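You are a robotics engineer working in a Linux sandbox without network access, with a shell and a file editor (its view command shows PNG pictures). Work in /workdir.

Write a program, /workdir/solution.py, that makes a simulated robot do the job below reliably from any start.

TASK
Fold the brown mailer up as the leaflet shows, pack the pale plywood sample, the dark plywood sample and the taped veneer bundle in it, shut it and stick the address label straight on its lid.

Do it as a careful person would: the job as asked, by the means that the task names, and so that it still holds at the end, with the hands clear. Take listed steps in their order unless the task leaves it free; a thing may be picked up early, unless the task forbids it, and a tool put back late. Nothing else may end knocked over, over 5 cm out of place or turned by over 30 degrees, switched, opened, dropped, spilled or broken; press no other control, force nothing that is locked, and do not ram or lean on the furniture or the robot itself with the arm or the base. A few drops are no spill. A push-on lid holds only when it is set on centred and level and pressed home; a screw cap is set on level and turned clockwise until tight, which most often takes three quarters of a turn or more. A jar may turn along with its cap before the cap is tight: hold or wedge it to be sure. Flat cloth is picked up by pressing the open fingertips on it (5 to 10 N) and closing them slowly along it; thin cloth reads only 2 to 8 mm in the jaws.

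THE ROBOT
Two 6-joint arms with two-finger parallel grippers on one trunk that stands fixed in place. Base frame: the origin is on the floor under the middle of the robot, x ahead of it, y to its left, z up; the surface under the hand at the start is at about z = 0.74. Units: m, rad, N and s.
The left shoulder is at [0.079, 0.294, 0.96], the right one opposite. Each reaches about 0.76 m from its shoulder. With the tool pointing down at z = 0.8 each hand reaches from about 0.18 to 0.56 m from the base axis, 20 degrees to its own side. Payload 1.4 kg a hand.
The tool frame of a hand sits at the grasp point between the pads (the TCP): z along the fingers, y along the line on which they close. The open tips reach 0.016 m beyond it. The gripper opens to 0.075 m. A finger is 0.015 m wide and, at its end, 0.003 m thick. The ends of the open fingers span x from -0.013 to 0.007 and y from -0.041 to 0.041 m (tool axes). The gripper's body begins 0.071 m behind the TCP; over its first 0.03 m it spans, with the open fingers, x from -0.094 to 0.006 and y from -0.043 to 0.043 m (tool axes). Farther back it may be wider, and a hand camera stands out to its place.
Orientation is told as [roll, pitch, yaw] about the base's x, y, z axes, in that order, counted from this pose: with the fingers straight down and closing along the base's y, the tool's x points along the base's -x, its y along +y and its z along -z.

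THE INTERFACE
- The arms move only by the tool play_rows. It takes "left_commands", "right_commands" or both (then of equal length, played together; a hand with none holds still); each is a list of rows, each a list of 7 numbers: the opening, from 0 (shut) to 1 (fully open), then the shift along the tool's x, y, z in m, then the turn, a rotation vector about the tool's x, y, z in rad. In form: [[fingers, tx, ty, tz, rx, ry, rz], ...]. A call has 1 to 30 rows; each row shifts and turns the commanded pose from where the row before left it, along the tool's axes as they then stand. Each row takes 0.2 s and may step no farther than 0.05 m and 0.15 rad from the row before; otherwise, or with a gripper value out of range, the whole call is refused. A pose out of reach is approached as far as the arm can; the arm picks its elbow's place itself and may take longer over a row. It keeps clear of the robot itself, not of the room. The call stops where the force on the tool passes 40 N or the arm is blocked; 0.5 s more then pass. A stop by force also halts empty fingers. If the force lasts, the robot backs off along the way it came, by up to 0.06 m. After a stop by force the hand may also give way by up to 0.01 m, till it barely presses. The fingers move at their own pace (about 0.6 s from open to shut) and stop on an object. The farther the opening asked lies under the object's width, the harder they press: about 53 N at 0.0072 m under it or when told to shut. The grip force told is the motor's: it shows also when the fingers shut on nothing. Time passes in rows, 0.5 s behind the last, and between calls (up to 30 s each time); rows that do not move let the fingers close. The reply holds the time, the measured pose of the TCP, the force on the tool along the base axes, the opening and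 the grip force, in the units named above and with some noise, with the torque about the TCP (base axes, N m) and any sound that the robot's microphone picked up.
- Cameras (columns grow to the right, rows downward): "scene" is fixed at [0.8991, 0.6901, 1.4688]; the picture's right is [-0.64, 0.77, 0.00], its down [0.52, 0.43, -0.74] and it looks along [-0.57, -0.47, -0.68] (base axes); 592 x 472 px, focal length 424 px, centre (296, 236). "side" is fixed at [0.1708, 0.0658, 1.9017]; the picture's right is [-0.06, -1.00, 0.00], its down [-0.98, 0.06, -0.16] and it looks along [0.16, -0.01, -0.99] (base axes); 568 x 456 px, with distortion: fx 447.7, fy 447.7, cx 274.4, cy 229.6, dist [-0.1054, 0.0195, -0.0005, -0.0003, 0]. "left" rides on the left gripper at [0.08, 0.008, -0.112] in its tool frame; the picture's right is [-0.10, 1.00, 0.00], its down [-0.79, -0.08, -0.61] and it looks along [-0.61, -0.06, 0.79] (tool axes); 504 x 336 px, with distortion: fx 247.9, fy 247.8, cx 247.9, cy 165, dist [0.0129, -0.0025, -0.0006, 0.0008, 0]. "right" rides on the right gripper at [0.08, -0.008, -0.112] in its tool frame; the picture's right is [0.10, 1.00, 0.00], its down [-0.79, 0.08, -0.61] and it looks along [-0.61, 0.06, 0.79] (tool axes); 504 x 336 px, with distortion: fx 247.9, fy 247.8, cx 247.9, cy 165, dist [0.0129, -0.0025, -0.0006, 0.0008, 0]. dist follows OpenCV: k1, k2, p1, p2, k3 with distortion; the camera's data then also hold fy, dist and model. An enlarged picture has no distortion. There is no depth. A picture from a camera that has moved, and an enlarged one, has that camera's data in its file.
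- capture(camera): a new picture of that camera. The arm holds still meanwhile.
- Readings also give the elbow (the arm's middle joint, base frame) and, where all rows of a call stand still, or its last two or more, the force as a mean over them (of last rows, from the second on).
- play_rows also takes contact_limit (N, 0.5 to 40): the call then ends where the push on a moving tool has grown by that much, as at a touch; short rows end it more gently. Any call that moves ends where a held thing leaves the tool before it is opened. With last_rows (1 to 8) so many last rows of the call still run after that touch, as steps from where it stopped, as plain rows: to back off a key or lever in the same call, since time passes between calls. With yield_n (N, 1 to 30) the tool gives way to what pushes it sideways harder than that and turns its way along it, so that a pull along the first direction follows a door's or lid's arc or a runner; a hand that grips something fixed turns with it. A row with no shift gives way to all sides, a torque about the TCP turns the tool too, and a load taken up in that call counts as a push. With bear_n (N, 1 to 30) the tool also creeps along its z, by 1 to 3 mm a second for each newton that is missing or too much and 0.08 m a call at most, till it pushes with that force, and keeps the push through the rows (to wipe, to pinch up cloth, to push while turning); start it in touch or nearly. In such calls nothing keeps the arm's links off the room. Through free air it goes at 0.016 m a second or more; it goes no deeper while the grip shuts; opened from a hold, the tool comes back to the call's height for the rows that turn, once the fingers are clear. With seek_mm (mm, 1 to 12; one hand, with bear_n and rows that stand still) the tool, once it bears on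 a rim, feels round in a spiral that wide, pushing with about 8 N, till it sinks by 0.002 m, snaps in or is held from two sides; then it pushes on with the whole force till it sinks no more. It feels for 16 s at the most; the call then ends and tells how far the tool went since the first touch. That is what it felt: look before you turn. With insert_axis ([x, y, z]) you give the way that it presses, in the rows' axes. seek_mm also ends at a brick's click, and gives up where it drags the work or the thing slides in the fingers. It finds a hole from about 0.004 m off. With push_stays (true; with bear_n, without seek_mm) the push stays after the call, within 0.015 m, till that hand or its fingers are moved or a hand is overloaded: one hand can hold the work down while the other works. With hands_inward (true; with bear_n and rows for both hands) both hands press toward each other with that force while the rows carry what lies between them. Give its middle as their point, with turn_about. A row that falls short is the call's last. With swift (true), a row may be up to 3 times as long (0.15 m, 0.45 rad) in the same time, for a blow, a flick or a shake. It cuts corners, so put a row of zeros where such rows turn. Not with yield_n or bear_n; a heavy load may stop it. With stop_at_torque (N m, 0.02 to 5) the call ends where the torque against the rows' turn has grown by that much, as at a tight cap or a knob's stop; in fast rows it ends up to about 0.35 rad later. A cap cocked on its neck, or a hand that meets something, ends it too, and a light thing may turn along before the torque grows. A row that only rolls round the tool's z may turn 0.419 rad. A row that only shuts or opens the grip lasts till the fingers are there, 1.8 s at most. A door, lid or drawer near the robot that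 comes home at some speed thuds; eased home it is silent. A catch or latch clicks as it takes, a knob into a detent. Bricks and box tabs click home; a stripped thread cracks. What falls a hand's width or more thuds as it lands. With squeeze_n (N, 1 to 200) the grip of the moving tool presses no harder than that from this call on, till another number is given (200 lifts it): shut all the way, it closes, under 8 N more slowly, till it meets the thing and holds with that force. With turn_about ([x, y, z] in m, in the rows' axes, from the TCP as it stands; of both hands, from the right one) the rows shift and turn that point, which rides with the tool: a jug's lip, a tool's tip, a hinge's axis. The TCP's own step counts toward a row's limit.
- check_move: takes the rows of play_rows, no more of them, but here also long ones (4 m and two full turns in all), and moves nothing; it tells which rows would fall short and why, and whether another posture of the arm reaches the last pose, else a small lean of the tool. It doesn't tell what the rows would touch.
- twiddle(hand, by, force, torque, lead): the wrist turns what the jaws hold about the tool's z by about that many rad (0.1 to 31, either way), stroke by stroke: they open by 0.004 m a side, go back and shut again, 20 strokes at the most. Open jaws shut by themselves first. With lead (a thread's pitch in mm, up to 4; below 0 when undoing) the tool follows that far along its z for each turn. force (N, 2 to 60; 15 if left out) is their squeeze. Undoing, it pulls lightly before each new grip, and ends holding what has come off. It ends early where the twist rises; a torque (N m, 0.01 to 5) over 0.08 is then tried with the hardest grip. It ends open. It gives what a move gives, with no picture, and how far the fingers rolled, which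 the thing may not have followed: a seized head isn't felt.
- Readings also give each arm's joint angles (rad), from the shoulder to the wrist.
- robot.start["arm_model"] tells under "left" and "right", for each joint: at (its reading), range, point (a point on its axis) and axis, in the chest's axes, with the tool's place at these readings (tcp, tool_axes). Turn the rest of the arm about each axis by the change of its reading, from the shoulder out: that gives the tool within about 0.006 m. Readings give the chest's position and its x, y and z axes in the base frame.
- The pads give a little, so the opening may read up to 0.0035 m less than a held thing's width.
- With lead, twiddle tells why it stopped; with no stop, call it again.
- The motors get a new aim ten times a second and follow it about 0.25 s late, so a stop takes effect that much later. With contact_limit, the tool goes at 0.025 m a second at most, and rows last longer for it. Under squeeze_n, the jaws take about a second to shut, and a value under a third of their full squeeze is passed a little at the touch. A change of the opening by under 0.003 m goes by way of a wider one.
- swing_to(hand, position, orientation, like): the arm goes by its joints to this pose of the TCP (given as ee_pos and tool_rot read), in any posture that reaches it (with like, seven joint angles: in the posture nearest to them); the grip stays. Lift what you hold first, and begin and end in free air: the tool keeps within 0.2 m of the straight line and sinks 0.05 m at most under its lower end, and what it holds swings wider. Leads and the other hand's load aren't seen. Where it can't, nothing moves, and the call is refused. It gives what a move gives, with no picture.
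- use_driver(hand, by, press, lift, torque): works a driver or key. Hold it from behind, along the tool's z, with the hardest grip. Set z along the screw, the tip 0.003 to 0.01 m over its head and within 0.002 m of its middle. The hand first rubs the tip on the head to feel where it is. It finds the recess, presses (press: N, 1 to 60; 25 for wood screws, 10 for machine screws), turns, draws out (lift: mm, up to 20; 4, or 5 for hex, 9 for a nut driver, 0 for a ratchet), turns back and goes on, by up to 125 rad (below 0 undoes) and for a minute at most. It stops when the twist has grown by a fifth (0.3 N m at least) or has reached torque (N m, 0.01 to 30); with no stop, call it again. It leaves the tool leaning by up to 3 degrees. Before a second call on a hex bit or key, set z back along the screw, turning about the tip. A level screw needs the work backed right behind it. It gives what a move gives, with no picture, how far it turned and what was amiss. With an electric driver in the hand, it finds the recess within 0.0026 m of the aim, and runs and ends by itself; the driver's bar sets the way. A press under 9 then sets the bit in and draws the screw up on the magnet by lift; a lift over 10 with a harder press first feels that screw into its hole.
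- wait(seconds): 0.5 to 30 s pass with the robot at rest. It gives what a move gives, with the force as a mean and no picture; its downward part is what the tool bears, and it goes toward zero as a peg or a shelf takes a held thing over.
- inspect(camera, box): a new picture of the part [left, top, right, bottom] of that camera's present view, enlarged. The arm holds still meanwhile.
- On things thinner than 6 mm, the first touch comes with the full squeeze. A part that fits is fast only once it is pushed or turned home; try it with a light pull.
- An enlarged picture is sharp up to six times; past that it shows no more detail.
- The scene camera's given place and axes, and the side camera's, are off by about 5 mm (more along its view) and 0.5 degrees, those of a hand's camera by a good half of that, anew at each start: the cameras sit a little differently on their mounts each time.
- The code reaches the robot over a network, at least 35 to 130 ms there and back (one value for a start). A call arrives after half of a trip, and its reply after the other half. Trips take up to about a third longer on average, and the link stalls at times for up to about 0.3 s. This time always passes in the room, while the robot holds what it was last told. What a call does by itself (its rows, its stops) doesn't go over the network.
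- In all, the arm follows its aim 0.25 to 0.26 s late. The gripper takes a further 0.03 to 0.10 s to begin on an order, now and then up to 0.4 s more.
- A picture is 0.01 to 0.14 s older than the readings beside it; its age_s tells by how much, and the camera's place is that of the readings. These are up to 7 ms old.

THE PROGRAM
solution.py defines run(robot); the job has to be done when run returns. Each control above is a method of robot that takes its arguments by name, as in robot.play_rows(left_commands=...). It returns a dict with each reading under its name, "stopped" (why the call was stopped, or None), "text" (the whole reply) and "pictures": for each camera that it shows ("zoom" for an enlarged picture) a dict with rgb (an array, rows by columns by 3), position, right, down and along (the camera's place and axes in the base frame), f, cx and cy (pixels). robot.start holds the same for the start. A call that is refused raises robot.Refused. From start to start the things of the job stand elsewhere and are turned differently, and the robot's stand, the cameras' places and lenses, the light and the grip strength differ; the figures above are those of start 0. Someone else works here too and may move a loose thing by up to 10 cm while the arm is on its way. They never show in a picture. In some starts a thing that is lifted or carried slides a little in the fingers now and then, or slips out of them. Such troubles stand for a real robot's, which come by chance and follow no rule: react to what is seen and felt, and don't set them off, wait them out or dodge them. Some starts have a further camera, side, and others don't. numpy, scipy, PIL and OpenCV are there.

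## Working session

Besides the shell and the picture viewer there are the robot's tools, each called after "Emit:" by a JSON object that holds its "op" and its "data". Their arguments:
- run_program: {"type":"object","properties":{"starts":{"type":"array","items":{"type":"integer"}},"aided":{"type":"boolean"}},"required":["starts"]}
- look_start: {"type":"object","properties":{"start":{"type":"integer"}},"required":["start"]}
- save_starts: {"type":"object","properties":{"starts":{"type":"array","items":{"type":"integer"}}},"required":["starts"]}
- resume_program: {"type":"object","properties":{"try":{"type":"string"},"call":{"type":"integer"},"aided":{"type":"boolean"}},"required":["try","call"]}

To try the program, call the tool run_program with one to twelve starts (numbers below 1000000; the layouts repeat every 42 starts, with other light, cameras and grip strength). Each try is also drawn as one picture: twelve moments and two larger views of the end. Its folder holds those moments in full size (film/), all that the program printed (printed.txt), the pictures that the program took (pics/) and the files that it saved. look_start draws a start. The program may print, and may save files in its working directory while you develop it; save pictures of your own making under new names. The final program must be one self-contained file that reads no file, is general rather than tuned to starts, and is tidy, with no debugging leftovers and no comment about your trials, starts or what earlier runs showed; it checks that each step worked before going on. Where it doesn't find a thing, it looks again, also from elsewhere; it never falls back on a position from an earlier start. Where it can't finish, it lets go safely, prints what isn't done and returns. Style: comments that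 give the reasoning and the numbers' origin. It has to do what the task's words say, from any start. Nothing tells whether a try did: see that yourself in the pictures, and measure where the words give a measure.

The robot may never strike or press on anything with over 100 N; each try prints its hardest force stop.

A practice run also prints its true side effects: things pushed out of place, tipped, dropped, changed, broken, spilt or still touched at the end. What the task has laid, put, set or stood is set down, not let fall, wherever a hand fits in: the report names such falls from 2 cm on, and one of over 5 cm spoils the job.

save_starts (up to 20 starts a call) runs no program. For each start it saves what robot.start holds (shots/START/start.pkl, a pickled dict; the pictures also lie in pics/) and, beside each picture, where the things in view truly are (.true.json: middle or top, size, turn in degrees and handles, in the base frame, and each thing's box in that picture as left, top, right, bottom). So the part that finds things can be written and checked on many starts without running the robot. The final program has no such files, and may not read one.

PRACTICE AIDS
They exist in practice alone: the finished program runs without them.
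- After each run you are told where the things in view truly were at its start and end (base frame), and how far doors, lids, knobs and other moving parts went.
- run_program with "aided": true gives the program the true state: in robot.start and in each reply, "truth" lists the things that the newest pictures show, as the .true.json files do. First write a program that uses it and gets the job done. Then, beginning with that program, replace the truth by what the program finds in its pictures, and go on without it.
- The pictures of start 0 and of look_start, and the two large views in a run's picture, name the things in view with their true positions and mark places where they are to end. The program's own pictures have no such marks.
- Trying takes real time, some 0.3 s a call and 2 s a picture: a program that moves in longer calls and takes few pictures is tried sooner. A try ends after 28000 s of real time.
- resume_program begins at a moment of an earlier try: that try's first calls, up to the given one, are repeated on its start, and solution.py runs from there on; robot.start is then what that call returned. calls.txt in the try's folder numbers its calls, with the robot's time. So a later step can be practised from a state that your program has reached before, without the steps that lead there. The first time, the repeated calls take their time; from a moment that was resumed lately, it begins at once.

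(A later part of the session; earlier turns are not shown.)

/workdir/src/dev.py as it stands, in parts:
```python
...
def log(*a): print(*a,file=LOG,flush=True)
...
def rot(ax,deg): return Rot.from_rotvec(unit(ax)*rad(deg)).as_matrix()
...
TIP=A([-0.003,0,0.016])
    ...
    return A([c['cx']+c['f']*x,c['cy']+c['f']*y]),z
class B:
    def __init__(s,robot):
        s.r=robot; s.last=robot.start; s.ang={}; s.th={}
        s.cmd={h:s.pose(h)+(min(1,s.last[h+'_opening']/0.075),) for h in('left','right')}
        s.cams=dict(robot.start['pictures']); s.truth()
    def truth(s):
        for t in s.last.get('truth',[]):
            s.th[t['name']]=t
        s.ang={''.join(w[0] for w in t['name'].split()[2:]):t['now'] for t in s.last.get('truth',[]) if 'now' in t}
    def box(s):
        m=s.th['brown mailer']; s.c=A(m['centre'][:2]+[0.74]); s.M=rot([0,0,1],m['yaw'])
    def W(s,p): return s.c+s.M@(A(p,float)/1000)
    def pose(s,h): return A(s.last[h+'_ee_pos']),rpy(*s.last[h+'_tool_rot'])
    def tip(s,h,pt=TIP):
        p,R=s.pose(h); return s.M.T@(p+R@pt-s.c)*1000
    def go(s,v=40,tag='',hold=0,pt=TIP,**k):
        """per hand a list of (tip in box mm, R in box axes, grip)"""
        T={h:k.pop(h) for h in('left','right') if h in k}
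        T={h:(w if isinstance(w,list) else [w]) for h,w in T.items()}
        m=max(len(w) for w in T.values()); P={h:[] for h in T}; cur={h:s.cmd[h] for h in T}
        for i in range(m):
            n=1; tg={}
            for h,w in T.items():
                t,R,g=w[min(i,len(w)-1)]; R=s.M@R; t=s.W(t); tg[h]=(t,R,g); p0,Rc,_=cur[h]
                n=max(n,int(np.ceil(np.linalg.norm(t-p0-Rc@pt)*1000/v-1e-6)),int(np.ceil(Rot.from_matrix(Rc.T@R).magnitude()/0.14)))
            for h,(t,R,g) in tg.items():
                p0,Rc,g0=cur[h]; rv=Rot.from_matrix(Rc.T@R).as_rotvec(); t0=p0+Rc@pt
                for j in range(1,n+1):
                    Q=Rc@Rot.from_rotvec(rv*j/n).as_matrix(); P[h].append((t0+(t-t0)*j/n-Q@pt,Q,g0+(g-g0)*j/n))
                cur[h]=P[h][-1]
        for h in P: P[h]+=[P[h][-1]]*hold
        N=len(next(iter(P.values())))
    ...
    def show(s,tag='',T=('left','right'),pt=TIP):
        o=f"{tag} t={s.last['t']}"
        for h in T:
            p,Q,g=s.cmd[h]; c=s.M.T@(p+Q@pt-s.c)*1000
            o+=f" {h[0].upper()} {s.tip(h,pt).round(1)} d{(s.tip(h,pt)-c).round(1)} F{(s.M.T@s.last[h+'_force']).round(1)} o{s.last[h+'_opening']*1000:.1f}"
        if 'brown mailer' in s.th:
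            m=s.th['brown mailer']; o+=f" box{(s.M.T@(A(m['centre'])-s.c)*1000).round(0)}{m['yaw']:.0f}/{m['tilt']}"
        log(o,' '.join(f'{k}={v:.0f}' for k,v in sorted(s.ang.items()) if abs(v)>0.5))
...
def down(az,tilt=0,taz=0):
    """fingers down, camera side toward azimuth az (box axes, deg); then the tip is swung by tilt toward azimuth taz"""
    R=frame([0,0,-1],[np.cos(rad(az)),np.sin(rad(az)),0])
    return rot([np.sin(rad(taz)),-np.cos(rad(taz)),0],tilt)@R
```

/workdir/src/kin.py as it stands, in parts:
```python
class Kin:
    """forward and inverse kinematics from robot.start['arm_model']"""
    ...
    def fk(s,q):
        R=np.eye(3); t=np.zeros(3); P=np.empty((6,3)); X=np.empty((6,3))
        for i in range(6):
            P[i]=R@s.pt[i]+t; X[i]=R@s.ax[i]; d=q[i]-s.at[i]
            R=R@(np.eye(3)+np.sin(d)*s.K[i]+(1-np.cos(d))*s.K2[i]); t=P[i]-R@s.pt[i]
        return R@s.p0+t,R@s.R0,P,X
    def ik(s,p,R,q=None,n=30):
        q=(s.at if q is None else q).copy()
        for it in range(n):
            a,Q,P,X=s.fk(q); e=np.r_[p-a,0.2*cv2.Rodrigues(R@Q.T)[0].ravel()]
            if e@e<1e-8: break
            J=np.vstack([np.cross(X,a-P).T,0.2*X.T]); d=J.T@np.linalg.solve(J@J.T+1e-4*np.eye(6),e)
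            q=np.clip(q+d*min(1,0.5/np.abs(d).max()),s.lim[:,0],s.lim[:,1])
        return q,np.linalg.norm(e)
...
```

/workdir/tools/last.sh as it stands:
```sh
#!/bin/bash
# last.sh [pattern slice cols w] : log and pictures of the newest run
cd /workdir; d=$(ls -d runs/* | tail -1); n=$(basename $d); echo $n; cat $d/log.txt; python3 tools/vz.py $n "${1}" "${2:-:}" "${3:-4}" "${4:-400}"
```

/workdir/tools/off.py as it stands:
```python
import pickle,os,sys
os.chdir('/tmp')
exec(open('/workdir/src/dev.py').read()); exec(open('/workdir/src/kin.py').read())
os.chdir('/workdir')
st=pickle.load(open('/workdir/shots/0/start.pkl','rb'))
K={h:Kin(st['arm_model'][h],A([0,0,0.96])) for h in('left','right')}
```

Emit:
{"op": "run_program", "data": {"starts": [11,34], "aided": true}}

```text
start 11: the program crashed; ended at 4 s after 2 calls; force stops 0; side effects: none; picture: runs/015_start11/film.png
truly, at the start (base frame, m): brown mailer middle [0.336, -0.01, 0.741], turned -92.0 degrees; pale plywood sample middle [0.466, 0.264, 0.749], turned -44.0 degrees; brown mailer inside top [0.34, -0.01, 0.743], turned -92.0 degrees; dark plywood sample middle [0.421, 0.385, 0.749], turned 136.0 degrees; taped veneer bundle middle [0.285, -0.457, 0.749], turned -121.0 degrees; address label middle [0.626, -0.303, 0.815], turned -61.0 degrees; brown mailer left outer wall middle [0.34, 0.125, 0.741], turned to 0.0 degrees (shut 90.0, open 0.0); brown mailer left wall top middle [0.341, 0.16, 0.741], turned to 0.0 degrees (shut 90.0, open 0.0); brown mailer left front ear middle [0.248, 0.12, 0.741], turned to -0.0 degrees (shut 90.0, open 0.0); brown mailer left inner wall middle [0.343, 0.194, 0.741], turned to 0.0 degrees (shut 90.0, open 0.0); brown mailer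 left back ear middle [0.432, 0.114, 0.741], turned to 0.0 degrees (shut 90.0, open 0.0); brown mailer front wall middle [0.243, -0.007, 0.741], turned to 0.0 degrees (shut 90.0, open 0.0); brown mailer back wall middle [0.429, -0.013, 0.741], turned to -0.0 degrees (shut 90.0, open 0.0); brown mailer left lid wing middle [0.525, 0.099, 0.741], turned to 0.0 degrees (shut 90.0, open 0.0); brown mailer lid middle [0.52, -0.016, 0.741], turned to -0.0 degrees (shut 90.0, open 0.0); brown mailer right front ear middle [0.24, -0.134, 0.741], turned to -0.0 degrees (shut 90.0, open 0.0)
truly, at the end (base frame, m): brown mailer middle [0.336, -0.01, 0.741], turned -92.0 degrees; pale plywood sample middle [0.466, 0.264, 0.749], turned -44.0 degrees; brown mailer inside top [0.34, -0.01, 0.743], turned -92.0 degrees; dark plywood sample middle [0.421, 0.385, 0.749], turned 136.0 degrees; taped veneer bundle middle [0.285, -0.457, 0.749], turned -121.0 degrees; address label middle [0.626, -0.303, 0.815], turned -61.0 degrees; brown mailer back wall middle [0.429, -0.013, 0.741], turned to -0.0 degrees (shut 90.0, open 0.0); brown mailer front wall middle [0.243, -0.007, 0.741], turned to 0.0 degrees (shut 90.0, open 0.0); brown mailer left outer wall middle [0.34, 0.125, 0.741], turned to 0.0 degrees (shut 90.0, open 0.0); brown mailer right front ear middle [0.24, -0.134, 0.741], turned to -0.0 degrees (shut 90.0, open 0.0); brown mailer left back ear middle [0.432, 0.114, 0.741], turned to 0.0 degrees (shut 90.0, open 0.0); brown mailer left wall top middle [0.341, 0.16, 0.741], turned to 0.0 degrees (shut 90.0, open 0.0); brown mailer left front ear middle [0.248, 0.12, 0.741], turned to -0.0 degrees (shut 90.0, open 0.0); brown mailer right outer wall middle [0.331,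 -0.145, 0.741], turned to 0.0 degrees (shut 90.0, open 0.0); brown mailer left inner wall middle [0.343, 0.194, 0.741], turned to 0.0 degrees (shut 90.0, open 0.0); brown mailer lid middle [0.52, -0.016, 0.741], turned to -0.0 degrees (shut 90.0, open 0.0)
truly, parts that move: brown mailer left outer wall turns from 90 (shut) to 0 (open) degrees: 0 at the start, 0 to 0 on the way, 0 at the end; brown mailer left wall top turns from 90 (shut) to 0 (open) degrees: 0 at the start, 0 to 0 on the way, 0 at the end; brown mailer left front ear turns from 90 (shut) to 0 (open) degrees: -0 at the start, -0 to -0 on the way, -0 at the end; brown mailer left inner wall turns from 90 (shut) to 0 (open) degrees: 0 at the start, 0 to 0 on the way, 0 at the end; brown mailer left back ear turns from 90 (shut) to 0 (open) degrees: 0 at the start, 0 to 0 on the way, 0 at the end; brown mailer front wall turns from 90 (shut) to 0 (open) degrees: 0 at the start, 0 to 0 on the way, 0 at the end; brown mailer back wall turns from 90 (shut) to 0 (open) degrees: -0 at the start, -0 to -0 on the way, -0 at the end; brown mailer left lid wing turns from 90 (shut) to 0 (open) degrees: 0 at the start, 0 to 0 on the way, 0 at the end
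Traceback (most recent call last):
  File "solution.py", line 89, in run
    b.go(right=([60,-136,20],Rr,0),left=([-45,20,12],down(270),1),tag='above')
    ~~~~^^^^^^^^^^^^^^^^^^^^^^^^^^^^^^^^^^^^^^^^^^^^^^^^^^^^^^^^^^^^^^^^^^^^^^
  File "solution.py", line 66, in go
    if any('reach' in l for l in extra): raise RuntimeError('short')
                                         ^^^^^^^^^^^^^^^^^^^^^^^^^^^
RuntimeError: short

start 34: the program crashed; ended at 3 s after 1 calls; force stops 0; side effects: none; picture: runs/015_start34/film.png
truly, at the start (base frame, m): brown mailer middle [0.357, -0.035, 0.741], turned -83.0 degrees; pale plywood sample middle [0.359, 0.307, 0.749], turned -39.0 degrees; brown mailer inside top [0.361, -0.035, 0.743], turned -83.0 degrees; dark plywood sample middle [0.562, 0.408, 0.749], turned 16.0 degrees; taped veneer bundle middle [0.282, -0.348, 0.749], turned -132.0 degrees; address label middle [0.428, -0.327, 0.815], turned -82.0 degrees; brown mailer right front ear middle [0.283, -0.174, 0.741], turned to -0.0 degrees (shut 90.0, open 0.0); brown mailer right outer wall middle [0.375, -0.169, 0.741], turned to 0.0 degrees (shut 90.0, open 0.0); brown mailer front wall middle [0.265, -0.047, 0.741], turned to 0.0 degrees (shut 90.0, open 0.0); brown mailer left wall top middle [0.335, 0.133, 0.741], turned to 0.0 degrees (shut 90.0, open 0.0); brown mailer left inner wall middle [0.331, 0.167, 0.741], turned to 0.0 degrees (shut 90.0, open 0.0); brown mailer right wall top middle [0.379, -0.204, 0.741], turned to 0.0 degrees (shut 90.0, open 0.0); brown mailer left outer wall middle [0.34, 0.098, 0.741], turned to 0.0 degrees (shut 90.0, open 0.0); brown mailer left front ear middle [0.25, 0.079, 0.741], turned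 to -0.0 degrees (shut 90.0, open 0.0); brown mailer right inner wall middle [0.383, -0.238, 0.741], turned to 0.0 degrees (shut 90.0, open 0.0); brown mailer right back ear middle [0.464, -0.15, 0.741], turned to 0.0 degrees (shut 90.0, open 0.0)
truly, at the end (base frame, m): brown mailer middle [0.357, -0.035, 0.741], turned -83.0 degrees; pale plywood sample middle [0.359, 0.307, 0.749], turned -39.0 degrees; brown mailer inside top [0.361, -0.035, 0.743], turned -83.0 degrees; dark plywood sample middle [0.562, 0.408, 0.749], turned 16.0 degrees; taped veneer bundle middle [0.282, -0.348, 0.749], turned -132.0 degrees; address label middle [0.428, -0.327, 0.815], turned -82.0 degrees; brown mailer front wall middle [0.265, -0.047, 0.741], turned to 0.0 degrees (shut 90.0, open 0.0); brown mailer left outer wall middle [0.34, 0.098, 0.741], turned to 0.0 degrees (shut 90.0, open 0.0); brown mailer back wall middle [0.45, -0.023, 0.741], turned to -0.0 degrees (shut 90.0, open 0.0); brown mailer right front ear middle [0.283, -0.174, 0.741], turned to -0.0 degrees (shut 90.0, open 0.0); brown mailer left back ear middle [0.432, 0.103, 0.741], turned to 0.0 degrees (shut 90.0, open 0.0); brown mailer left wall top middle [0.335, 0.133, 0.741], turned to 0.0 degrees (shut 90.0, open 0.0); brown mailer left front ear middle [0.25, 0.079, 0.741], turned to -0.0 degrees (shut 90.0, open 0.0); brown mailer left inner wall middle [0.331, 0.167, 0.741], turned to 0.0 degrees (shut 90.0, open 0.0); brown mailer right outer wall middle [0.375, -0.169, 0.741], turned to 0.0 degrees (shut 90.0, open 0.0); brown mailer lid middle [0.54, -0.012, 0.741], turned to -0.0 degrees (shut 90.0, open 0.0)
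truly, parts that move: brown mailer right front ear turns from 90 (shut) to 0 (open) degrees: -0 at the start, -0 to -0 on the way, -0 at the end; brown mailer right outer wall turns from 90 (shut) to 0 (open) degrees: 0 at the start, 0 to 0 on the way, 0 at the end; brown mailer front wall turns from 90 (shut) to 0 (open) degrees: 0 at the start, 0 to 0 on the way, 0 at the end; brown mailer left wall top turns from 90 (shut) to 0 (open) degrees: 0 at the start, 0 to 0 on the way, 0 at the end; brown mailer left inner wall turns from 90 (shut) to 0 (open) degrees: 0 at the start, 0 to 0 on the way, 0 at the end; brown mailer right wall top turns from 90 (shut) to 0 (open) degrees: 0 at the start, 0 to 0 on the way, 0 at the end; brown mailer left outer wall turns from 90 (shut) to 0 (open) degrees: 0 at the start, 0 to 0 on the way, 0 at the end; brown mailer left front ear turns from 90 (shut) to 0 (open) degrees: -0 at the start, -0 to -0 on the way, -0 at the end
Traceback (most recent call last):
  File "solution.py", line 88, in run
    b.go(right=([60,-136,100],Rr,0),left=([-45,20,100],down(270),1),tag='above')
    ~~~~^^^^^^^^^^^^^^^^^^^^^^^^^^^^^^^^^^^^^^^^^^^^^^^^^^^^^^^^^^^^^^^^^^^^^^^^
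  File "solution.py", line 66, in go
    if any('reach' in l for l in extra): raise RuntimeError('short')
                                         ^^^^^^^^^^^^^^^^^^^^^^^^^^^
RuntimeError: short
```

```bash
cd /workdir; for d in runs/015*; do echo $d; cut -c1-230 $d/log.txt; done
```

```text
runs/015_start11
above t=3.0 L [-47.3  17.4 103.1] d[-2.3 -2.6  3.1] F[-1.3 -0.9  0.2] o75.3 R [  62.  -136.6  102.8] d[ 2.  -0.6  2.8] F[ 1.7  0.3 -0.3] o0.2 box[0. 0. 1.]-92/0 
   !! ["right hand out of reach, approached as far as the arm can: row 3 (row 3: the arm would meet the robot's body; short by 0.023 m and 0.0 rad)"]
runs/015_start34
   !! ['right hand out of reach, approached as far as the arm can: row 13 (row 13: the arm would meet the other arm; short by 0.009 m and 0.122 rad)']
```

```bash
cd /workdir; cat > src/x1.py <<'E'
def rows_to(cur,tg):
    out=[]
    for p,Q in tg:
        p0,Rc=cur; out.append([0.5]+list(Rc.T@(p-p0))+list(Rot.from_matrix(Rc.T@Q).as_rotvec())); cur=(p,Q)
    return out
def run(robot):
    b=B(robot); b.c=A([0.34,0,0.74]); b.M=rot([0,0,1],-90)
    def P(t,R): R=b.M@R; return b.W(t)-R@TIP,R
    b.go(right=([250,0,150],down(316),0.5),left=([-250,0,150],down(224),0.5))
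    def chk(tag,**T):
        kw={h+'_commands':rows_to(b.cmd[h][:2],[P(*x) for x in w]) for h,w in T.items()}
        try: r=robot.check_move(**kw); log(tag,r['text'][:420].replace('\n',' | '))
        except Exception as e: log(tag,'ERR',e)
    for az in (316,0,60,270,210):
        for x in (0,120):
            for z in (2,60):
                chk(f'body az{az} x{x} z{z}',right=[([x,0,z],down(az)),([x,-250,z],down(az))])
    for tl in (30,-20):
        for az in (0,270):
            chk(f'body az{az} tilt{tl}',right=[([60,0,2],down(az,tl,90)),([60,-250,2],down(az,tl,90))])
    for azl,azr in((270,270),(180,0),(224,316),(120,60),(180,270),(320,220)):
        for tl in (0,20,40):
            chk(f'arms {azl} {azr} tilt{tl}',left=[([-30,0,2],down(azl,tl,0))]*2,right=[([200,0,2],down(azr,tl,180)),([-50,0,2],down(azr,tl,180))])
E
cat src/dev.py src/x1.py > solution.py
```

```text
(no output)
```

Emit:
{"op": "run_program", "data": {"starts": [11], "aided": true}}

```text
start 11: the program ran to its end; ended at 4 s after 43 calls; force stops 0; side effects: none; picture: runs/016_start11/film.png
truly, at the start (base frame, m): brown mailer middle [0.336, -0.01, 0.741], turned -92.0 degrees; pale plywood sample middle [0.466, 0.264, 0.749], turned -44.0 degrees; brown mailer inside top [0.34, -0.01, 0.743], turned -92.0 degrees; dark plywood sample middle [0.421, 0.385, 0.749], turned 136.0 degrees; taped veneer bundle middle [0.285, -0.457, 0.749], turned -121.0 degrees; address label middle [0.626, -0.303, 0.815], turned -61.0 degrees; brown mailer left outer wall middle [0.34, 0.125, 0.741], turned to 0.0 degrees (shut 90.0, open 0.0); brown mailer left wall top middle [0.341, 0.16, 0.741], turned to 0.0 degrees (shut 90.0, open 0.0); brown mailer left front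 ear middle [0.248, 0.12, 0.741], turned to -0.0 degrees (shut 90.0, open 0.0); brown mailer left inner wall middle [0.343, 0.194, 0.741], turned to 0.0 degrees (shut 90.0, open 0.0); brown mailer left back ear middle [0.432, 0.114, 0.741], turned to 0.0 degrees (shut 90.0, open 0.0); brown mailer front wall middle [0.243, -0.007, 0.741], turned to 0.0 degrees (shut 90.0, open 0.0); brown mailer back wall middle [0.429, -0.013, 0.741], turned to -0.0 degrees (shut 90.0, open 0.0); brown mailer left lid wing middle [0.525, 0.099, 0.741], turned to 0.0 degrees (shut 90.0, open 0.0); brown mailer lid middle [0.52, -0.016, 0.741], turned to -0.0 degrees (shut 90.0, open 0.0); brown mailer right front ear middle [0.24, -0.134, 0.741], turned to -0.0 degrees (shut 90.0, open 0.0)
truly, at the end (base frame, m): brown mailer middle [0.336, -0.01, 0.741], turned -92.0 degrees; pale plywood sample middle [0.466, 0.264, 0.749], turned -44.0 degrees; brown mailer inside top [0.34, -0.01, 0.743], turned -92.0 degrees; dark plywood sample middle [0.421, 0.385, 0.749], turned 136.0 degrees; taped veneer bundle middle [0.285, -0.457, 0.749], turned -121.0 degrees; address label middle [0.626, -0.303, 0.815], turned -61.0 degrees; brown mailer right inner wall middle [0.329, -0.214, 0.741], turned to 0.0 degrees (shut 90.0, open 0.0); brown mailer left inner wall middle [0.343, 0.194, 0.741], turned to 0.0 degrees (shut 90.0, open 0.0); brown mailer right wall top middle [0.33, -0.18, 0.741], turned to 0.0 degrees (shut 90.0, open 0.0); brown mailer left wall top middle [0.341, 0.16, 0.741], turned to 0.0 degrees (shut 90.0, open 0.0); brown mailer right outer wall middle [0.331, -0.145, 0.741], turned to 0.0 degrees (shut 90.0, open 0.0); brown mailer left outer wall middle [0.34, 0.125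, 0.741], turned to 0.0 degrees (shut 90.0, open 0.0); brown mailer right back ear middle [0.423, -0.141, 0.741], turned to 0.0 degrees (shut 90.0, open 0.0); brown mailer left front ear middle [0.248, 0.12, 0.741], turned to -0.0 degrees (shut 90.0, open 0.0); brown mailer right front ear middle [0.24, -0.134, 0.741], turned to -0.0 degrees (shut 90.0, open 0.0); brown mailer left back ear middle [0.432, 0.114, 0.741], turned to 0.0 degrees (shut 90.0, open 0.0)
truly, parts that move: brown mailer left outer wall turns from 90 (shut) to 0 (open) degrees: 0 at the start, 0 to 0 on the way, 0 at the end; brown mailer left wall top turns from 90 (shut) to 0 (open) degrees: 0 at the start, 0 to 0 on the way, 0 at the end; brown mailer left front ear turns from 90 (shut) to 0 (open) degrees: -0 at the start, -0 to -0 on the way, -0 at the end; brown mailer left inner wall turns from 90 (shut) to 0 (open) degrees: 0 at the start, 0 to 0 on the way, 0 at the end; brown mailer left back ear turns from 90 (shut) to 0 (open) degrees: 0 at the start, 0 to 0 on the way, 0 at the end; brown mailer front wall turns from 90 (shut) to 0 (open) degrees: 0 at the start, 0 to 0 on the way, 0 at the end; brown mailer back wall turns from 90 (shut) to 0 (open) degrees: -0 at the start, -0 to -0 on the way, -0 at the end; brown mailer left lid wing turns from 90 (shut) to 0 (open) degrees: 0 at the start, 0 to 0 on the way, 0 at the end
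```

```bash
cd /workdir; for d in runs/016*; do echo $d; cut -c1-330 $d/log.txt; done
```

```text
runs/016_start11
 t=2.0 L [-247.4    1.6  147.6] d[ 2.6  1.6 -2.4] F[0.8 1.6 0. ] o37.1 R [251.8  -0.6 149.4] d[ 1.8 -0.6 -0.6] F[ 0.2  0.6 -0.2] o37.1 box[10. -4.  1.]-92/0 
body az316 x0 z2 right hand would fall short: row 2 (row 2: the arm would meet the robot's body; short by 0.114 m and 0.0 rad; no clear posture reaches the last pose from here)
body az316 x0 z60 right hand would fall short: row 2 (row 2: the arm would meet the robot's body; short by 0.11 m and 0.0 rad; no clear posture reaches the last pose from here)
body az316 x120 z2 right hand would fall short: row 2 (row 2: the arm would meet the robot's body; short by 0.11 m and 0.0 rad; no clear posture reaches the last pose from here)
body az316 x120 z60 right hand would fall short: row 2 (row 2: the arm would meet the robot's body; short by 0.106 m and 0.0 rad; no clear posture reaches the last pose from here)
body az0 x0 z2 right hand would fall short: row 2 (row 2: the arm would meet the robot's body; short by 0.12 m and 0.0 rad; no clear posture reaches the last pose from here)
body az0 x0 z60 right hand would fall short: row 2 (row 2: the arm would meet the robot's body; short by 0.115 m and 0.0 rad; no clear posture reaches the last pose from here)
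body az0 x120 z2 right hand would fall short: row 2 (row 2: the arm would meet the robot's body; short by 0.12 m and 0.0 rad; no clear posture reaches the last pose from here)
body az0 x120 z60 right hand would fall short: row 2 (row 2: the arm would meet the robot's body; short by 0.115 m and 0.0 rad; no clear posture reaches the last pose from here)
body az60 x0 z2 right hand would fall short: row 2 (row 2: the arm would meet the robot's body; short by 0.177 m and 0.0 rad; no clear posture reaches the last pose from here)
body az60 x0 z60 right hand would fall short: row 2 (row 2: the arm would meet the robot's body; short by 0.143 m and 0.0 rad; no clear posture reaches the last pose from here)
body az60 x120 z2 right hand would fall short: row 2 (row 2: the arm would meet the robot's body; short by 0.177 m and 0.0 rad; no clear posture reaches the last pose from here)
body az60 x120 z60 right hand would fall short: row 2 (row 2: the arm would meet the robot's body; short by 0.143 m and 0.0 rad; no clear posture reaches the last pose from here)
body az270 x0 z2 right hand would fall short: row 2 (row 2: the arm would meet the robot's body; short by 0.084 m and 0.0 rad; no clear posture reaches the last pose from here)
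body az270 x0 z60 right hand would fall short: row 2 (row 2: the arm would meet the robot's body; short by 0.084 m and 0.0 rad; no clear posture reaches the last pose from here)
body az270 x120 z2 right hand would fall short: row 2 (row 2: the arm would meet the robot's body; short by 0.085 m and 0.0 rad; no clear posture reaches the last pose from here)
body az270 x120 z60 right hand would fall short: row 2 (row 2: the arm would meet the robot's body; short by 0.085 m and 0.0 rad; no clear posture reaches the last pose from here)
body az210 x0 z2 right hand would fall short: row 2 (row 2: the arm would meet the robot's body; short by 0.117 m and 0.0 rad; no clear posture reaches the last pose from here)
body az210 x0 z60 right hand would fall short: row 2 (row 2: joint 6 at its end (1 is at the shoulder); short by 0.114 m and 0.0 rad; no clear posture reaches the last pose from here)
body az210 x120 z2 right hand would fall short: row 2 (row 2: the arm would meet the robot's body; short by 0.117 m and 0.0 rad; no clear posture reaches the last pose from here)
body az210 x120 z60 right hand would fall short: row 2 (row 2: the arm would meet the robot's body; short by 0.112 m and 0.0 rad; no clear posture reaches the last pose from here)
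body az0 tilt30 right hand would fall short: row 2 (row 2: the arm would meet the robot's body; short by 0.176 m and 0.0 rad; no clear posture reaches the last pose from here)
body az270 tilt30 right hand would fall short: row 2 (row 2: the arm would meet the robot's body; short by 0.236 m and 0.0 rad; no clear posture reaches the last pose from here)
body az0 tilt-20 right hand would fall short: row 2 (row 2: the arm would meet the robot's body; short by 0.092 m and 0.0 rad; no clear posture reaches the last pose from here)
body az270 tilt-20 right hand would fall short: row 2 (row 2: the arm would meet the robot's body; short by 0.065 m and 0.0 rad; no clear posture reaches the last pose from here)
arms 270 270 tilt0 right hand would fall short: row 2 (row 2: the arm would meet the other arm; short by 0.169 m and 0.0 rad; another posture of the arm reaches the last pose)
arms 270 270 tilt20 right hand would fall short: row 2 (row 2: the arm would meet the other arm; short by 0.044 m and 0.0 rad; another posture of the arm reaches the last pose)
arms 270 270 tilt40 every row is in reach
arms 180 0 tilt0 right hand would fall short: row 2 (row 2: the arm would meet the other arm; short by 0.245 m and 0.0 rad; no clear posture reaches the last pose from here; it does with the tool turned by [0.0, -0.262, 0.0] rad about the base axes)
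arms 180 0 tilt20 right hand would fall short: row 2 (row 2: the arm would meet the other arm; short by 0.13 m and 0.0 rad; another posture of the arm reaches the last pose)
arms 180 0 tilt40 every row is in reach
arms 224 316 tilt0 right hand would fall short: row 2 (row 2: the arm would meet the other arm; short by 0.223 m and 0.0 rad; another posture of the arm reaches the last pose)
arms 224 316 tilt20 right hand would fall short: row 2 (row 2: the arm would meet the other arm; short by 0.106 m and 0.0 rad; another posture of the arm reaches the last pose)
arms 224 316 tilt40 every row is in reach
arms 120 60 tilt0 right hand would fall short: row 1, 2 (row 1: joint 6 at its end (1 is at the shoulder); short by 0.008 m and 0.105 rad; another posture of the arm reaches the last pose)
arms 120 60 tilt20 right hand would fall short: row 1, 2 (row 1: joint 6 at its end (1 is at the shoulder); short by 0.022 m and 0.262 rad; another posture of the arm reaches the last pose)
arms 120 60 tilt40 right hand would fall short: row 1, 2 (row 1: joint 6 at its end (1 is at the shoulder); short by 0.033 m and 0.419 rad; another posture of the arm reaches the last pose)
arms 180 270 tilt0 right hand would fall short: row 2 (row 2: the arm would meet the other arm; short by 0.181 m and 0.0 rad; another posture of the arm reaches the last pose)
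arms 180 270 tilt20 right hand would fall short: row 2 (row 2: the arm would meet the other arm; short by 0.066 m and 0.0 rad; another posture of the arm reaches the last pose)
arms 180 270 tilt40 every row is in reach
arms 320 220 tilt0 right hand would fall short: row 2 (row 2: the arm would meet the other arm; short by 0.115 m and 0.0 rad; another posture of the arm reaches the last pose)
arms 320 220 tilt20 every row is in reach
arms 320 220 tilt40 every row is in reach
```

```bash
cd /workdir; python3 - <<'E'
s=open('src/dev.py').read()
k=open('src/kin.py').read()
k+='''    def lean(s,p,R,F,pt,q=None):
        """the pose to command so that point pt of a tool held at (p,R) presses with force F"""
        q,e=s.ik(p,R,q); a,Q,P,X=s.fk(q); b,S,_,_=s.fk(q+np.cross(X,a+Q@pt-P)@F/KJ)
        return p+b-a,S@Q.T@R
'''
open('src/kin.py','w').write(k)
s=s.replace("class B:","KJ=A([80,80,80,10,10,10.])\n"+k+"class B:")
s=s.replace("        s.cams=dict(","        s.kin={h:Kin(ARM[h] if 'arm_model' not in robot.start else robot.start['arm_model'][h],A([0,0,0.96])) for h in('left','right')}\n        s.cams=dict(")
s=s.replace("t,R,g=w[min(i,len(w)-1)]; R=s.M@R; t=s.W(t); tg[h]","t,R,g,*F=w[min(i,len(w)-1)]; R=s.M@R; t=s.W(t)\n                if F: p,R=s.kin[h].lean(t-R@pt,R,s.M@A(F[0],float),pt,s.q(h)); t=p+R@pt\n                tg[h]")
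s=s.replace("    def tip(s,h","    def q(s,h): return A(s.last[h+'_joint angles'])[[0,1,3,4,5,6]]\n    def tip(s,h")
open('src/dev.py','w').write(s)
E
sed -i 's#; exec(open(./workdir/src/kin.py.).read())##' tools/off.py; cat tools/off.py
cat > src/x1.py <<'E'
def run(robot):
    b=B(robot); b.box()
    Rl=down(180,30,0); Rr=down(0,25,180); x=24
    b.go(right=([x+40,-137,100],Rr,0),left=([-30,10,100],Rl,1),tag='above')
    b.go(right=([x,-137,20],Rr,0),left=([0,10,12],Rl,1),tag='above')
    b.go(left=([0,10,3],Rl,1,[0,0,-6]),v=6,tag='touch'); z=b.tip('left')[2]
    b.go(left=([0,10,z],Rl,1,[0,0,-20]),v=6,tag='hold')
    b.box()
    b.go(right=([x,-137,0],Rr,0,[0,0,-5]),v=6,tag='touch'); z=b.tip('right')[2]
    b.go(right=([x,-137,z],Rr,0,[0,0,-2]),v=6,tag='light')
    for f in (0,3,6): b.go(right=([x,-128.6,z],Rr,0,[0,f,-2]),v=4,tag=f'f{f}')
    robot.capture(camera='right')
    for a in (0,3,6,10,15,20,30,40,50,60,70,80):
        f=5*(1-a/120); c,s_=np.cos(rad(a)),np.sin(rad(a))
        b.go(right=([x,-64.5-64*c,z+64*s_],Rr,0,[0,f*c+1.5*s_,-f*s_+1.5*c]),v=4,tag=f'a{a}')
        if a in(20,50): robot.capture(camera='right')
    robot.capture(camera='right')
    b.show('both')
    b.go(right=([x,-100,100],Rr,0),v=10,tag='off')
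    for i in range(3): b.last=robot.wait(seconds=3); b.truth(); b.show()
E
cat src/dev.py src/x1.py > solution.py
```

```text
import pickle,os,sys
os.chdir('/tmp')
exec(open('/workdir/src/dev.py').read())
os.chdir('/workdir')
st=pickle.load(open('/workdir/shots/0/start.pkl','rb'))
K={h:Kin(st['arm_model'][h],A([0,0,0.96])) for h in('left','right')}
```

Emit:
{"op": "run_program", "data": {"starts": [41], "aided": true}}

```text
start 41: the program ran to its end; ended at 41 s after 29 calls; force stops 0; side effects: sample box is still touched; picture: runs/017_start41/film.png
truly, at the start (base frame, m): brown mailer middle [0.462, -0.021, 0.741], turned -88.0 degrees; pale plywood sample middle [0.571, 0.234, 0.749], turned 124.0 degrees; brown mailer inside top [0.466, -0.02, 0.743], turned -88.0 degrees; dark plywood sample middle [0.401, 0.331, 0.749], turned 1.0 degrees; taped veneer bundle middle [0.371, -0.337, 0.749], turned 48.0 degrees; address label middle [0.66, -0.33, 0.815], turned -74.0 degrees; brown mailer left front ear middle [0.367, 0.104, 0.741], turned to -0.0 degrees (shut 90.0, open 0.0); brown mailer front wall middle [0.369, -0.023, 0.741], turned to 0.0 degrees (shut 90.0, open 0.0); brown mailer left outer wall middle [0.458, 0.114, 0.741], turned to 0.0 degrees (shut 90.0, open 0.0); brown mailer left wall top middle [0.457, 0.149, 0.741], turned to 0.0 degrees (shut 90.0, open 0.0); brown mailer left inner wall middle [0.456, 0.184, 0.741], turned to 0.0 degrees (shut 90.0, open 0.0); brown mailer right front ear middle [0.374, -0.15, 0.741], turned to -0.0 degrees (shut 90.0, open 0.0); brown mailer left back ear middle [0.55, 0.109, 0.741], turned to 0.0 degrees (shut 90.0, open 0.0); brown mailer right outer wall middle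 [0.466, -0.155, 0.741], turned to 0.0 degrees (shut 90.0, open 0.0); brown mailer right wall top middle [0.467, -0.19, 0.741], turned to 0.0 degrees (shut 90.0, open 0.0); brown mailer right inner wall middle [0.468, -0.225, 0.741], turned to 0.0 degrees (shut 90.0, open 0.0)
truly, at the end (base frame, m): brown mailer middle [0.462, -0.02, 0.741], turned -88.0 degrees; pale plywood sample middle [0.571, 0.234, 0.749], turned 124.0 degrees; brown mailer inside top [0.466, -0.02, 0.743], turned -88.0 degrees; dark plywood sample middle [0.401, 0.331, 0.749], turned 1.0 degrees; taped veneer bundle middle [0.371, -0.337, 0.749], turned 48.0 degrees; address label middle [0.66, -0.33, 0.815], turned -74.0 degrees; brown mailer back wall middle [0.555, -0.018, 0.741], turned to -0.0 degrees (shut 90.0, open 0.0); brown mailer front wall middle [0.369, -0.023, 0.741], turned to 0.0 degrees (shut 90.0, open 0.0); brown mailer left outer wall middle [0.458, 0.114, 0.741], turned to 0.0 degrees (shut 90.0, open 0.0); brown mailer right front ear middle [0.374, -0.15, 0.742], turned to 0.0 degrees (shut 90.0, open 0.0); brown mailer left back ear middle [0.55, 0.109, 0.741], turned to 0.0 degrees (shut 90.0, open 0.0); brown mailer right outer wall middle [0.466, -0.155, 0.741], turned to 0.0 degrees (shut 90.0, open 0.0); brown mailer left front ear middle [0.367, 0.104, 0.742], turned to 0.0 degrees (shut 90.0, open 0.0); brown mailer left wall top middle [0.457, 0.149, 0.742], turned to -0.0 degrees (shut 90.0, open 0.0); brown mailer right back ear middle [0.557, -0.145, 0.742], turned to 0.0 degrees (shut 90.0, open 0.0); brown mailer lid middle [0.646, -0.015, 0.742], turned to -0.0 degrees (shut 90.0, open 0.0)
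truly, parts that move: brown mailer left front ear turns from 90 (shut) to 0 (open) degrees: -0 at the start, -0 to -0 on the way, 0 at the end; brown mailer front wall turns from 90 (shut) to 0 (open) degrees: 0 at the start, 0 to 0 on the way, 0 at the end; brown mailer left outer wall turns from 90 (shut) to 0 (open) degrees: 0 at the start, 0 to 0 on the way, 0 at the end; brown mailer left wall top turns from 90 (shut) to 0 (open) degrees: 0 at the start, 0 to 0 on the way, -0 at the end; brown mailer left inner wall turns from 90 (shut) to 0 (open) degrees: 0 at the start, 0 to 0 on the way, 0 at the end; brown mailer right front ear turns from 90 (shut) to 0 (open) degrees: -0 at the start, -0 to -0 on the way, 0 at the end; brown mailer left back ear turns from 90 (shut) to 0 (open) degrees: 0 at the start, 0 to 0 on the way, 0 at the end; brown mailer right outer wall turns from 90 (shut) to 0 (open) degrees: 0 at the start, 0 to 0 on the way, 0 at the end
```

```bash
cd /workdir; tools/last.sh right : 4 400 | cut -c1-230
```

```text
017_start41
above t=3.0 L [-31.4   7.9 101.9] d[-1.4 -2.1  1.9] F[-1.7 -3.1 -0.1] o75.1 R [  63.5 -135.9  103.1] d[-0.5  1.1  3.1] F[ 0.8 -1.8  1. ] o0.0 box[0. 0. 1.]-88/0 
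above t=4.2 L [-2.7  8.5 14.7] d[-2.7 -1.5  2.7] F[-1.8 -2.7  1.2] o75.1 R [  23.2 -134.6   25. ] d[-0.8  2.4  5. ] F[0.  0.5 0.9] o0.0 box[0. 0. 1.]-88/0 
touch t=6.3 L [-2.9 10.7 10.7] d[14.9 18.1 34.1] F[-1.4 -2.9  9.7] o75.0 box[0. 0. 1.]-88/0 
hold t=9.5 L [-5.4  8.3  7.4] d[56.7 59.9 75.4] F[ 1.  3. 19.] o74.8 box[0. 0. 1.]-88/0 
touch t=11.3 R [  30.1 -141.5    4.7] d[-5.7  6.8 15.7] F[ 2.4  1.  10.6] o0.0 box[0. 0. 1.]-88/0 
light t=12.5 R [  30.  -141.2    5.2] d[1.3 0.3 5. ] F[ 1.1 -1.6  4.9] o0.0 box[0. 0. 1.]-88/0 
f0 t=13.7 R [  31.4 -139.3    5. ] d[ 2.8 -6.2  5. ] F[ 1.9 -3.3  4.9] o0.0 box[0. 0. 1.]-88/0 
f3 t=15.6 R [  26.1 -123.8    6.6] d[  3.3 -16.   -0.7] F[ 0.2 -3.5  1.2] o0.0 box[0. 0. 1.]-88/0 
f6 t=17.6 R [  26.7 -122.3    6.7] d[  9.  -39.7 -10.1] F[ 2.3 -6.6  1.6] o0.0 box[0. 0. 1.]-88/0 
a0 t=18.8 R [  26.2 -122.2    7.2] d[ 14.6 -39.  -15.8] F[ 1.2 -5.3  0.5] o0.0 box[-1.  0.  1.]-88/0 
a3 t=19.6 R [  26.3 -122.4    7.4] d[ 13.9 -38.1 -18. ] F[ 0.3 -4.5 -0.5] o0.0 box[-1.  0.  1.]-88/0 
a6 t=20.4 R [  26.2 -122.3    8.8] d[ 13. -37. -19.] F[-0.8 -3.3 -1.7] o0.0 box[-1.  0.  1.]-88/0 
a10 t=21.1 R [ 16.4 -96.8  24.5] d[  2.3 -10.5  -6.4] F[ 0.2 -2.2  0. ] o0.0 box[-1.  0.  1.]-88/0 
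a15 t=22.1 R [ 16.1 -93.8  27.4] d[ 0.7 -6.4 -7.4] F[-0.3  0.  -1.8] o0.0 box[-1.  0.  1.]-88/0 
a20 t=22.9 R [ 17.5 -93.   32.1] d[ 0.9 -5.  -6.4] F[-0.3  0.4 -0.7] o0.0 box[-1.  0.  1.]-88/0 
a30 t=24.0 R [ 20.2 -92.7  39.4] d[ 1.4 -4.4 -6.3] F[ 0.3  0.5 -0.5] o0.0 box[-1.  0.  1.]-88/0 
a40 t=24.9 R [ 22.3 -90.   46.2] d[ 1.6 -3.1 -5.9] F[-0.1 -0.9 -0.7] o0.0 box[-1.  0.  1.]-88/0 
a50 t=25.9 R [ 23.6 -85.9  54.2] d[ 1.3 -2.3 -3.4] F[-1.1 -1.1 -0.9] o0.0 box[-1.  0.  1.]-88/0 
a60 t=26.9 R [ 23.7 -79.1  63.8] d[ 0.3 -0.4  1.7] F[ 0.8 -2.  -0.7] o0.0 box[-1.  0.  1.]-88/0 
a70 t=27.9 R [ 24.6 -72.9  67.4] d[ 0.4 -0.7  1.9] F[ 1.9 -3.6 -0.2] o0.0 box[-1.  0.  1.]-88/0 
a80 t=29.1 R [ 25.  -64.5  69.8] d[ 0.3 -0.4  2.2] F[ 1.  -1.6 -1.1] o0.0 box[-1.  0.  1.]-88/0 
both t=29.1 L [-5.6  8.3  7.3] d[56.4 59.9 75.2] F[ 1.2  1.8 19.3] o74.8 R [ 25.  -64.5  69.8] d[ 0.3 -0.4  2.2] F[ 1.  -1.6 -1.1] o0.0 box[-1.  0.  1.]-88/0 
off t=30.7 R [ 25.3 -97.1  97.8] d[ 1.3  2.9 -2.2] F[ 0.4  0.4 -0.4] o0.0 box[-1.  0.  1.]-88/0 
 t=34.3 L [-5.6  8.2  7.3] d[56.4 59.8 75.2] F[ 0.8  1.3 19.6] o74.8 R [ 25.1 -97.4  97.9] d[ 1.1  2.6 -2.1] F[0.1 1.7 0. ] o0.0 box[-1.  0.  1.]-88/0 
 t=37.9 L [-5.6  8.2  7.3] d[56.4 59.8 75.2] F[ 0.2  2.9 19.3] o74.8 R [ 25.1 -97.5  97.9] d[ 1.1  2.5 -2.1] F[-1.1  1.2 -1. ] o0.0 box[-1.  0.  1.]-88/0 
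 t=41.4 L [-5.6  8.2  7.3] d[56.4 59.8 75.2] F[ 1.   2.3 18. ] o74.8 R [ 25.  -97.6  98. ] d[ 1.   2.4 -2. ] F[-0.3  1.1 -0.7] o0.0 box[-1.  0.  1.]-88/0 
4
```

```bash
cd /workdir; cat > src/x1.py <<'E'
def run(robot):
    b=B(robot); b.box()
    Rl=down(180,30,0); x=24
    Rr=rot([1,0,0],12)@down(0,22,180); log(Rr)
    pB=TIP+A([0,0.0375*np.sign(-Rr[1,1]),0])
    b.go(right=([x+40,-100,100],Rr,1),left=([-30,15,100],Rl,1),tag='above')
    b.go(left=([0,15,12],Rl,1),tag='above')
    b.go(left=([0,15,3],Rl,1,[0,0,-6]),v=10,tag='touch'); z=b.tip('left')[2]
    b.go(left=([0,15,z],Rl,1,[0,0,-25]),v=15,tag='hold')
    for f in (4,8,12):
        b.box()
        b.go(right=([x,-137,25],Rr,1),pt=pB,tag='above')
        b.go(right=([x,-137,3],Rr,1,[0,0,-4]),pt=pB,v=6,tag='touch'); z=b.tip('right',pB)[2]
        b.go(right=([x,-125,z],Rr,1,[0,f,-3]),pt=pB,v=6,tag=f'f{f}'); y=b.tip('right',pB)[1]
        robot.capture(camera='right')
        for a,l in ((0,0),(0,2),(0,4),(5,3),(10,3),(15,3),(20,3),(30,3),(40,3),(50,3),(60,3)):
            c,s_=np.cos(rad(a)),np.sin(rad(a)); g=f*(1-a/100)
            b.go(right=([x,y+64-64*c,z+64*s_],Rr,1,[0,g*c+l*s_,-g*s_+l*c]),pt=pB,v=4,tag=f'a{a} {l}')
            if a in(10,40): robot.capture(camera='right')
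            if a>=10 and b.ang.get('fw',0)<1: break
        ok=b.ang.get('fw',0)>5
        b.go(right=([x,-137,70],Rr,1),pt=pB,v=10,tag='off')
        if ok: break
    for i in range(2): b.last=robot.wait(seconds=3); b.truth(); b.show()
E
cat src/dev.py src/x1.py > solution.py
```

```text
(no output)
```

Emit:
{"op": "run_program", "data": {"starts": [41], "aided": true}}

```text
start 41: the program crashed; ended at 17 s after 11 calls; force stops 0; side effects: sample box is still touched; picture: runs/018_start41/film.png
truly, at the start (base frame, m): brown mailer middle [0.462, -0.021, 0.741], turned -88.0 degrees; pale plywood sample middle [0.571, 0.234, 0.749], turned 124.0 degrees; brown mailer inside top [0.466, -0.02, 0.743], turned -88.0 degrees; dark plywood sample middle [0.401, 0.331, 0.749], turned 1.0 degrees; taped veneer bundle middle [0.371, -0.337, 0.749], turned 48.0 degrees; address label middle [0.66, -0.33, 0.815], turned -74.0 degrees; brown mailer left front ear middle [0.367, 0.104, 0.741], turned to -0.0 degrees (shut 90.0, open 0.0); brown mailer front wall middle [0.369, -0.023, 0.741], turned to 0.0 degrees (shut 90.0, open 0.0); brown mailer left outer wall middle [0.458, 0.114, 0.741], turned to 0.0 degrees (shut 90.0, open 0.0); brown mailer left wall top middle [0.457, 0.149, 0.741], turned to 0.0 degrees (shut 90.0, open 0.0); brown mailer left inner wall middle [0.456, 0.184, 0.741], turned to 0.0 degrees (shut 90.0, open 0.0); brown mailer right front ear middle [0.374, -0.15, 0.741], turned to -0.0 degrees (shut 90.0, open 0.0); brown mailer left back ear middle [0.55, 0.109, 0.741], turned to 0.0 degrees (shut 90.0, open 0.0); brown mailer right outer wall middle [0.466, -0.155, 0.741], turned to 0.0 degrees (shut 90.0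, open 0.0); brown mailer right wall top middle [0.467, -0.19, 0.741], turned to 0.0 degrees (shut 90.0, open 0.0); brown mailer right inner wall middle [0.468, -0.225, 0.741], turned to 0.0 degrees (shut 90.0, open 0.0)
truly, at the end (base frame, m): brown mailer middle [0.462, -0.02, 0.741], turned -88.0 degrees; pale plywood sample middle [0.571, 0.234, 0.749], turned 124.0 degrees; brown mailer inside top [0.466, -0.02, 0.743], turned -88.0 degrees; dark plywood sample middle [0.401, 0.331, 0.749], turned 1.0 degrees; taped veneer bundle middle [0.371, -0.337, 0.749], turned 48.0 degrees; address label middle [0.66, -0.33, 0.815], turned -74.0 degrees; brown mailer front wall middle [0.369, -0.023, 0.741], turned to 0.0 degrees (shut 90.0, open 0.0); brown mailer back wall middle [0.555, -0.018, 0.741], turned to 0.0 degrees (shut 90.0, open 0.0); brown mailer right front ear middle [0.374, -0.15, 0.742], turned to 0.0 degrees (shut 90.0, open 0.0); brown mailer left outer wall middle [0.458, 0.114, 0.741], turned to 0.0 degrees (shut 90.0, open 0.0); brown mailer right outer wall middle [0.466, -0.155, 0.741], turned to 0.0 degrees (shut 90.0, open 0.0); brown mailer left back ear middle [0.55, 0.109, 0.741], turned to 0.0 degrees (shut 90.0, open 0.0); brown mailer left wall top middle [0.457, 0.149, 0.742], turned to -0.0 degrees (shut 90.0, open 0.0); brown mailer left front ear middle [0.367, 0.104, 0.742], turned to 0.0 degrees (shut 90.0, open 0.0); brown mailer right wall top middle [0.467, -0.19, 0.742], turned to -0.0 degrees (shut 90.0, open 0.0); brown mailer right back ear middle [0.557, -0.145, 0.742], turned to 0.0 degrees (shut 90.0, open 0.0)
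truly, parts that move: brown mailer left front ear turns from 90 (shut) to 0 (open) degrees: -0 at the start, -0 to -0 on the way, 0 at the end; brown mailer front wall turns from 90 (shut) to 0 (open) degrees: 0 at the start, 0 to 0 on the way, 0 at the end; brown mailer left outer wall turns from 90 (shut) to 0 (open) degrees: 0 at the start, 0 to 0 on the way, 0 at the end; brown mailer left wall top turns from 90 (shut) to 0 (open) degrees: 0 at the start, 0 to 0 on the way, -0 at the end; brown mailer left inner wall turns from 90 (shut) to 0 (open) degrees: 0 at the start, 0 to 0 on the way, 0 at the end; brown mailer right front ear turns from 90 (shut) to 0 (open) degrees: -0 at the start, -0 to -0 on the way, 0 at the end; brown mailer left back ear turns from 90 (shut) to 0 (open) degrees: 0 at the start, 0 to 0 on the way, 0 at the end; brown mailer right outer wall turns from 90 (shut) to 0 (open) degrees: 0 at the start, 0 to 0 on the way, 0 at the end
Traceback (most recent call last):
  File "solution.py", line 132, in run
    b.go(right=([x,y+64-64*c,z+64*s_],Rr,1,[0,g*c+l*s_,-g*s_+l*c]),pt=pB,v=4,tag=f'a{a} {l}')
    ~~~~^^^^^^^^^^^^^^^^^^^^^^^^^^^^^^^^^^^^^^^^^^^^^^^^^^^^^^^^^^^^^^^^^^^^^^^^^^^^^^^^^^^^^
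  File "solution.py", line 97, in go
    if any('reach' in l for l in extra): raise RuntimeError('short')
                                         ^^^^^^^^^^^^^^^^^^^^^^^^^^^
RuntimeError: short
```

```bash
cd /workdir; tools/last.sh right : 3 500 | cut -c1-230
```

```text
018_start41
[[ 0.927 -0.    -0.375]
 [ 0.078 -0.978  0.193]
 [-0.366 -0.208 -0.907]]
above t=3.2 L [-29.7  13.2 102.1] d[ 0.3 -1.8  2.1] F[-2.  -3.9 -0.3] o75.1 R [ 61.5 -99.6 104.5] d[-2.5  0.4  4.5] F[-0.3 -0.1  1.6] o75.2 box[0. 0. 1.]-88/0 
above t=4.3 L [-0.6 15.7 17.6] d[-0.6  0.7  5.6] F[-1.8 -2.2  0.6] o75.1 box[0. 0. 1.]-88/0 
touch t=5.9 L [-2.6 14.7 10.8] d[15.1 17.1 34.5] F[-1.  -0.6  8.4] o75.0 box[0. 0. 1.]-88/0 
hold t=8.1 L [-7.  10.3  4. ] d[71.5 74.4 88.4] F[ 0.7  2.1 23.3] o74.8 box[0. 0. 1.]-88/0 
above t=9.1 R [  24.5 -136.2   29.4] d[0.5 0.8 4.4] F[ 1.8 -0.9  0. ] o75.2 box[0. 0. 1.]-88/0 
touch t=10.8 R [  30.2 -141.7    4.8] d[-3.4  5.  10.8] F[ 0.4 -0.8  7.2] o75.2 box[0. 0. 1.]-88/0 
f4 t=13.2 R [  30.3 -126.2    6.7] d[  6.8 -27.5  -1.6] F[ 2.2 -6.3  3.1] o74.4 box[0. 0. 1.]-88/0 
a0 0 t=14.7 R [  30.2 -124.2    6. ] d[ 13.5 -31.6 -10.3] F[ 1.9 -7.1  3.3] o74.3 box[-1.  0.  1.]-88/0 
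a0 2 t=15.8 R [  30.3 -124.2    6. ] d[ 18.  -36.3 -16. ] F[ 2.4 -6.7  3.7] o74.3 box[-1.  0.  1.]-88/0 
   !! ['right hand out of reach, approached as far as the arm can: row 1 (row 1: the arm would meet the other arm; short by 0.003 m and 0.0 rad)']
1
```

```bash
cd /workdir; cat > src/x1.py <<'E'
def run(robot):
    b=B(robot); b.box(); x=60
    def RR(t): return rot([1,0,0],-t)@down(0,15,180)
    b.go(right=([x,-93,100],RR(-3),1),left=([-250,-80,200],down(240),0),tag='above')
    for yc,sq in ((-91,10),(-88,15),(-94,20)):
        b.box()
        b.go(right=([x,yc,25],RR(-3),1),tag='above')
        b.go(right=([x,yc,3],RR(-3),1,[0,0,-3]),v=6,tag='touch'); z=b.tip('right')[2]
        b.go(right=([x,yc,z],RR(-3),1,[0,0,-20]),v=10,tag='press'); log(b.last['right_wrist_torque'],b.last['right_tool_rot'])
        robot.capture(camera='right')
        b.go(right=([x,yc,z],RR(-3),0.6,[0,0,-20]),hold=6,squeeze_n=sq,tag='close'); log(b.last['right_wrist_torque'],b.last['right_tool_rot'],b.last['right_grasp_force'])
        robot.capture(camera='right')
        o=b.last['right_opening']; pA=TIP+A([0,-o/2-0.0015,0]); a=b.tip('right',pA); log('A',a)
        if o>0.058:
          for t in (0,4,8,12,16,22,30,38,46,54):
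            b.go(right=(a,RR(t),0.6,[0,0,-20]),pt=pA,v=6,tag=f't{t}'); log(b.last['right_wrist_torque'],b.last['right_tool_rot'],b.last['right_grasp_force'])
            if t in(12,30,54): robot.capture(camera='right')
            if t>=16 and b.ang.get('fw',0)<1: break
        ok=b.ang.get('fw',0)>5
        if o<=0.058: t=-3
        b.go(right=(a,RR(t),1,[0,0,-2]),pt=pA,hold=2,tag='open')
        b.go(right=(a+[0,0,60],RR(t),1),pt=pA,v=10,tag='off')
        if ok: break
    for i in range(2): b.last=robot.wait(seconds=3); b.truth(); b.show()
E
cat src/dev.py src/x1.py > solution.py
```

```text
(no output)
```

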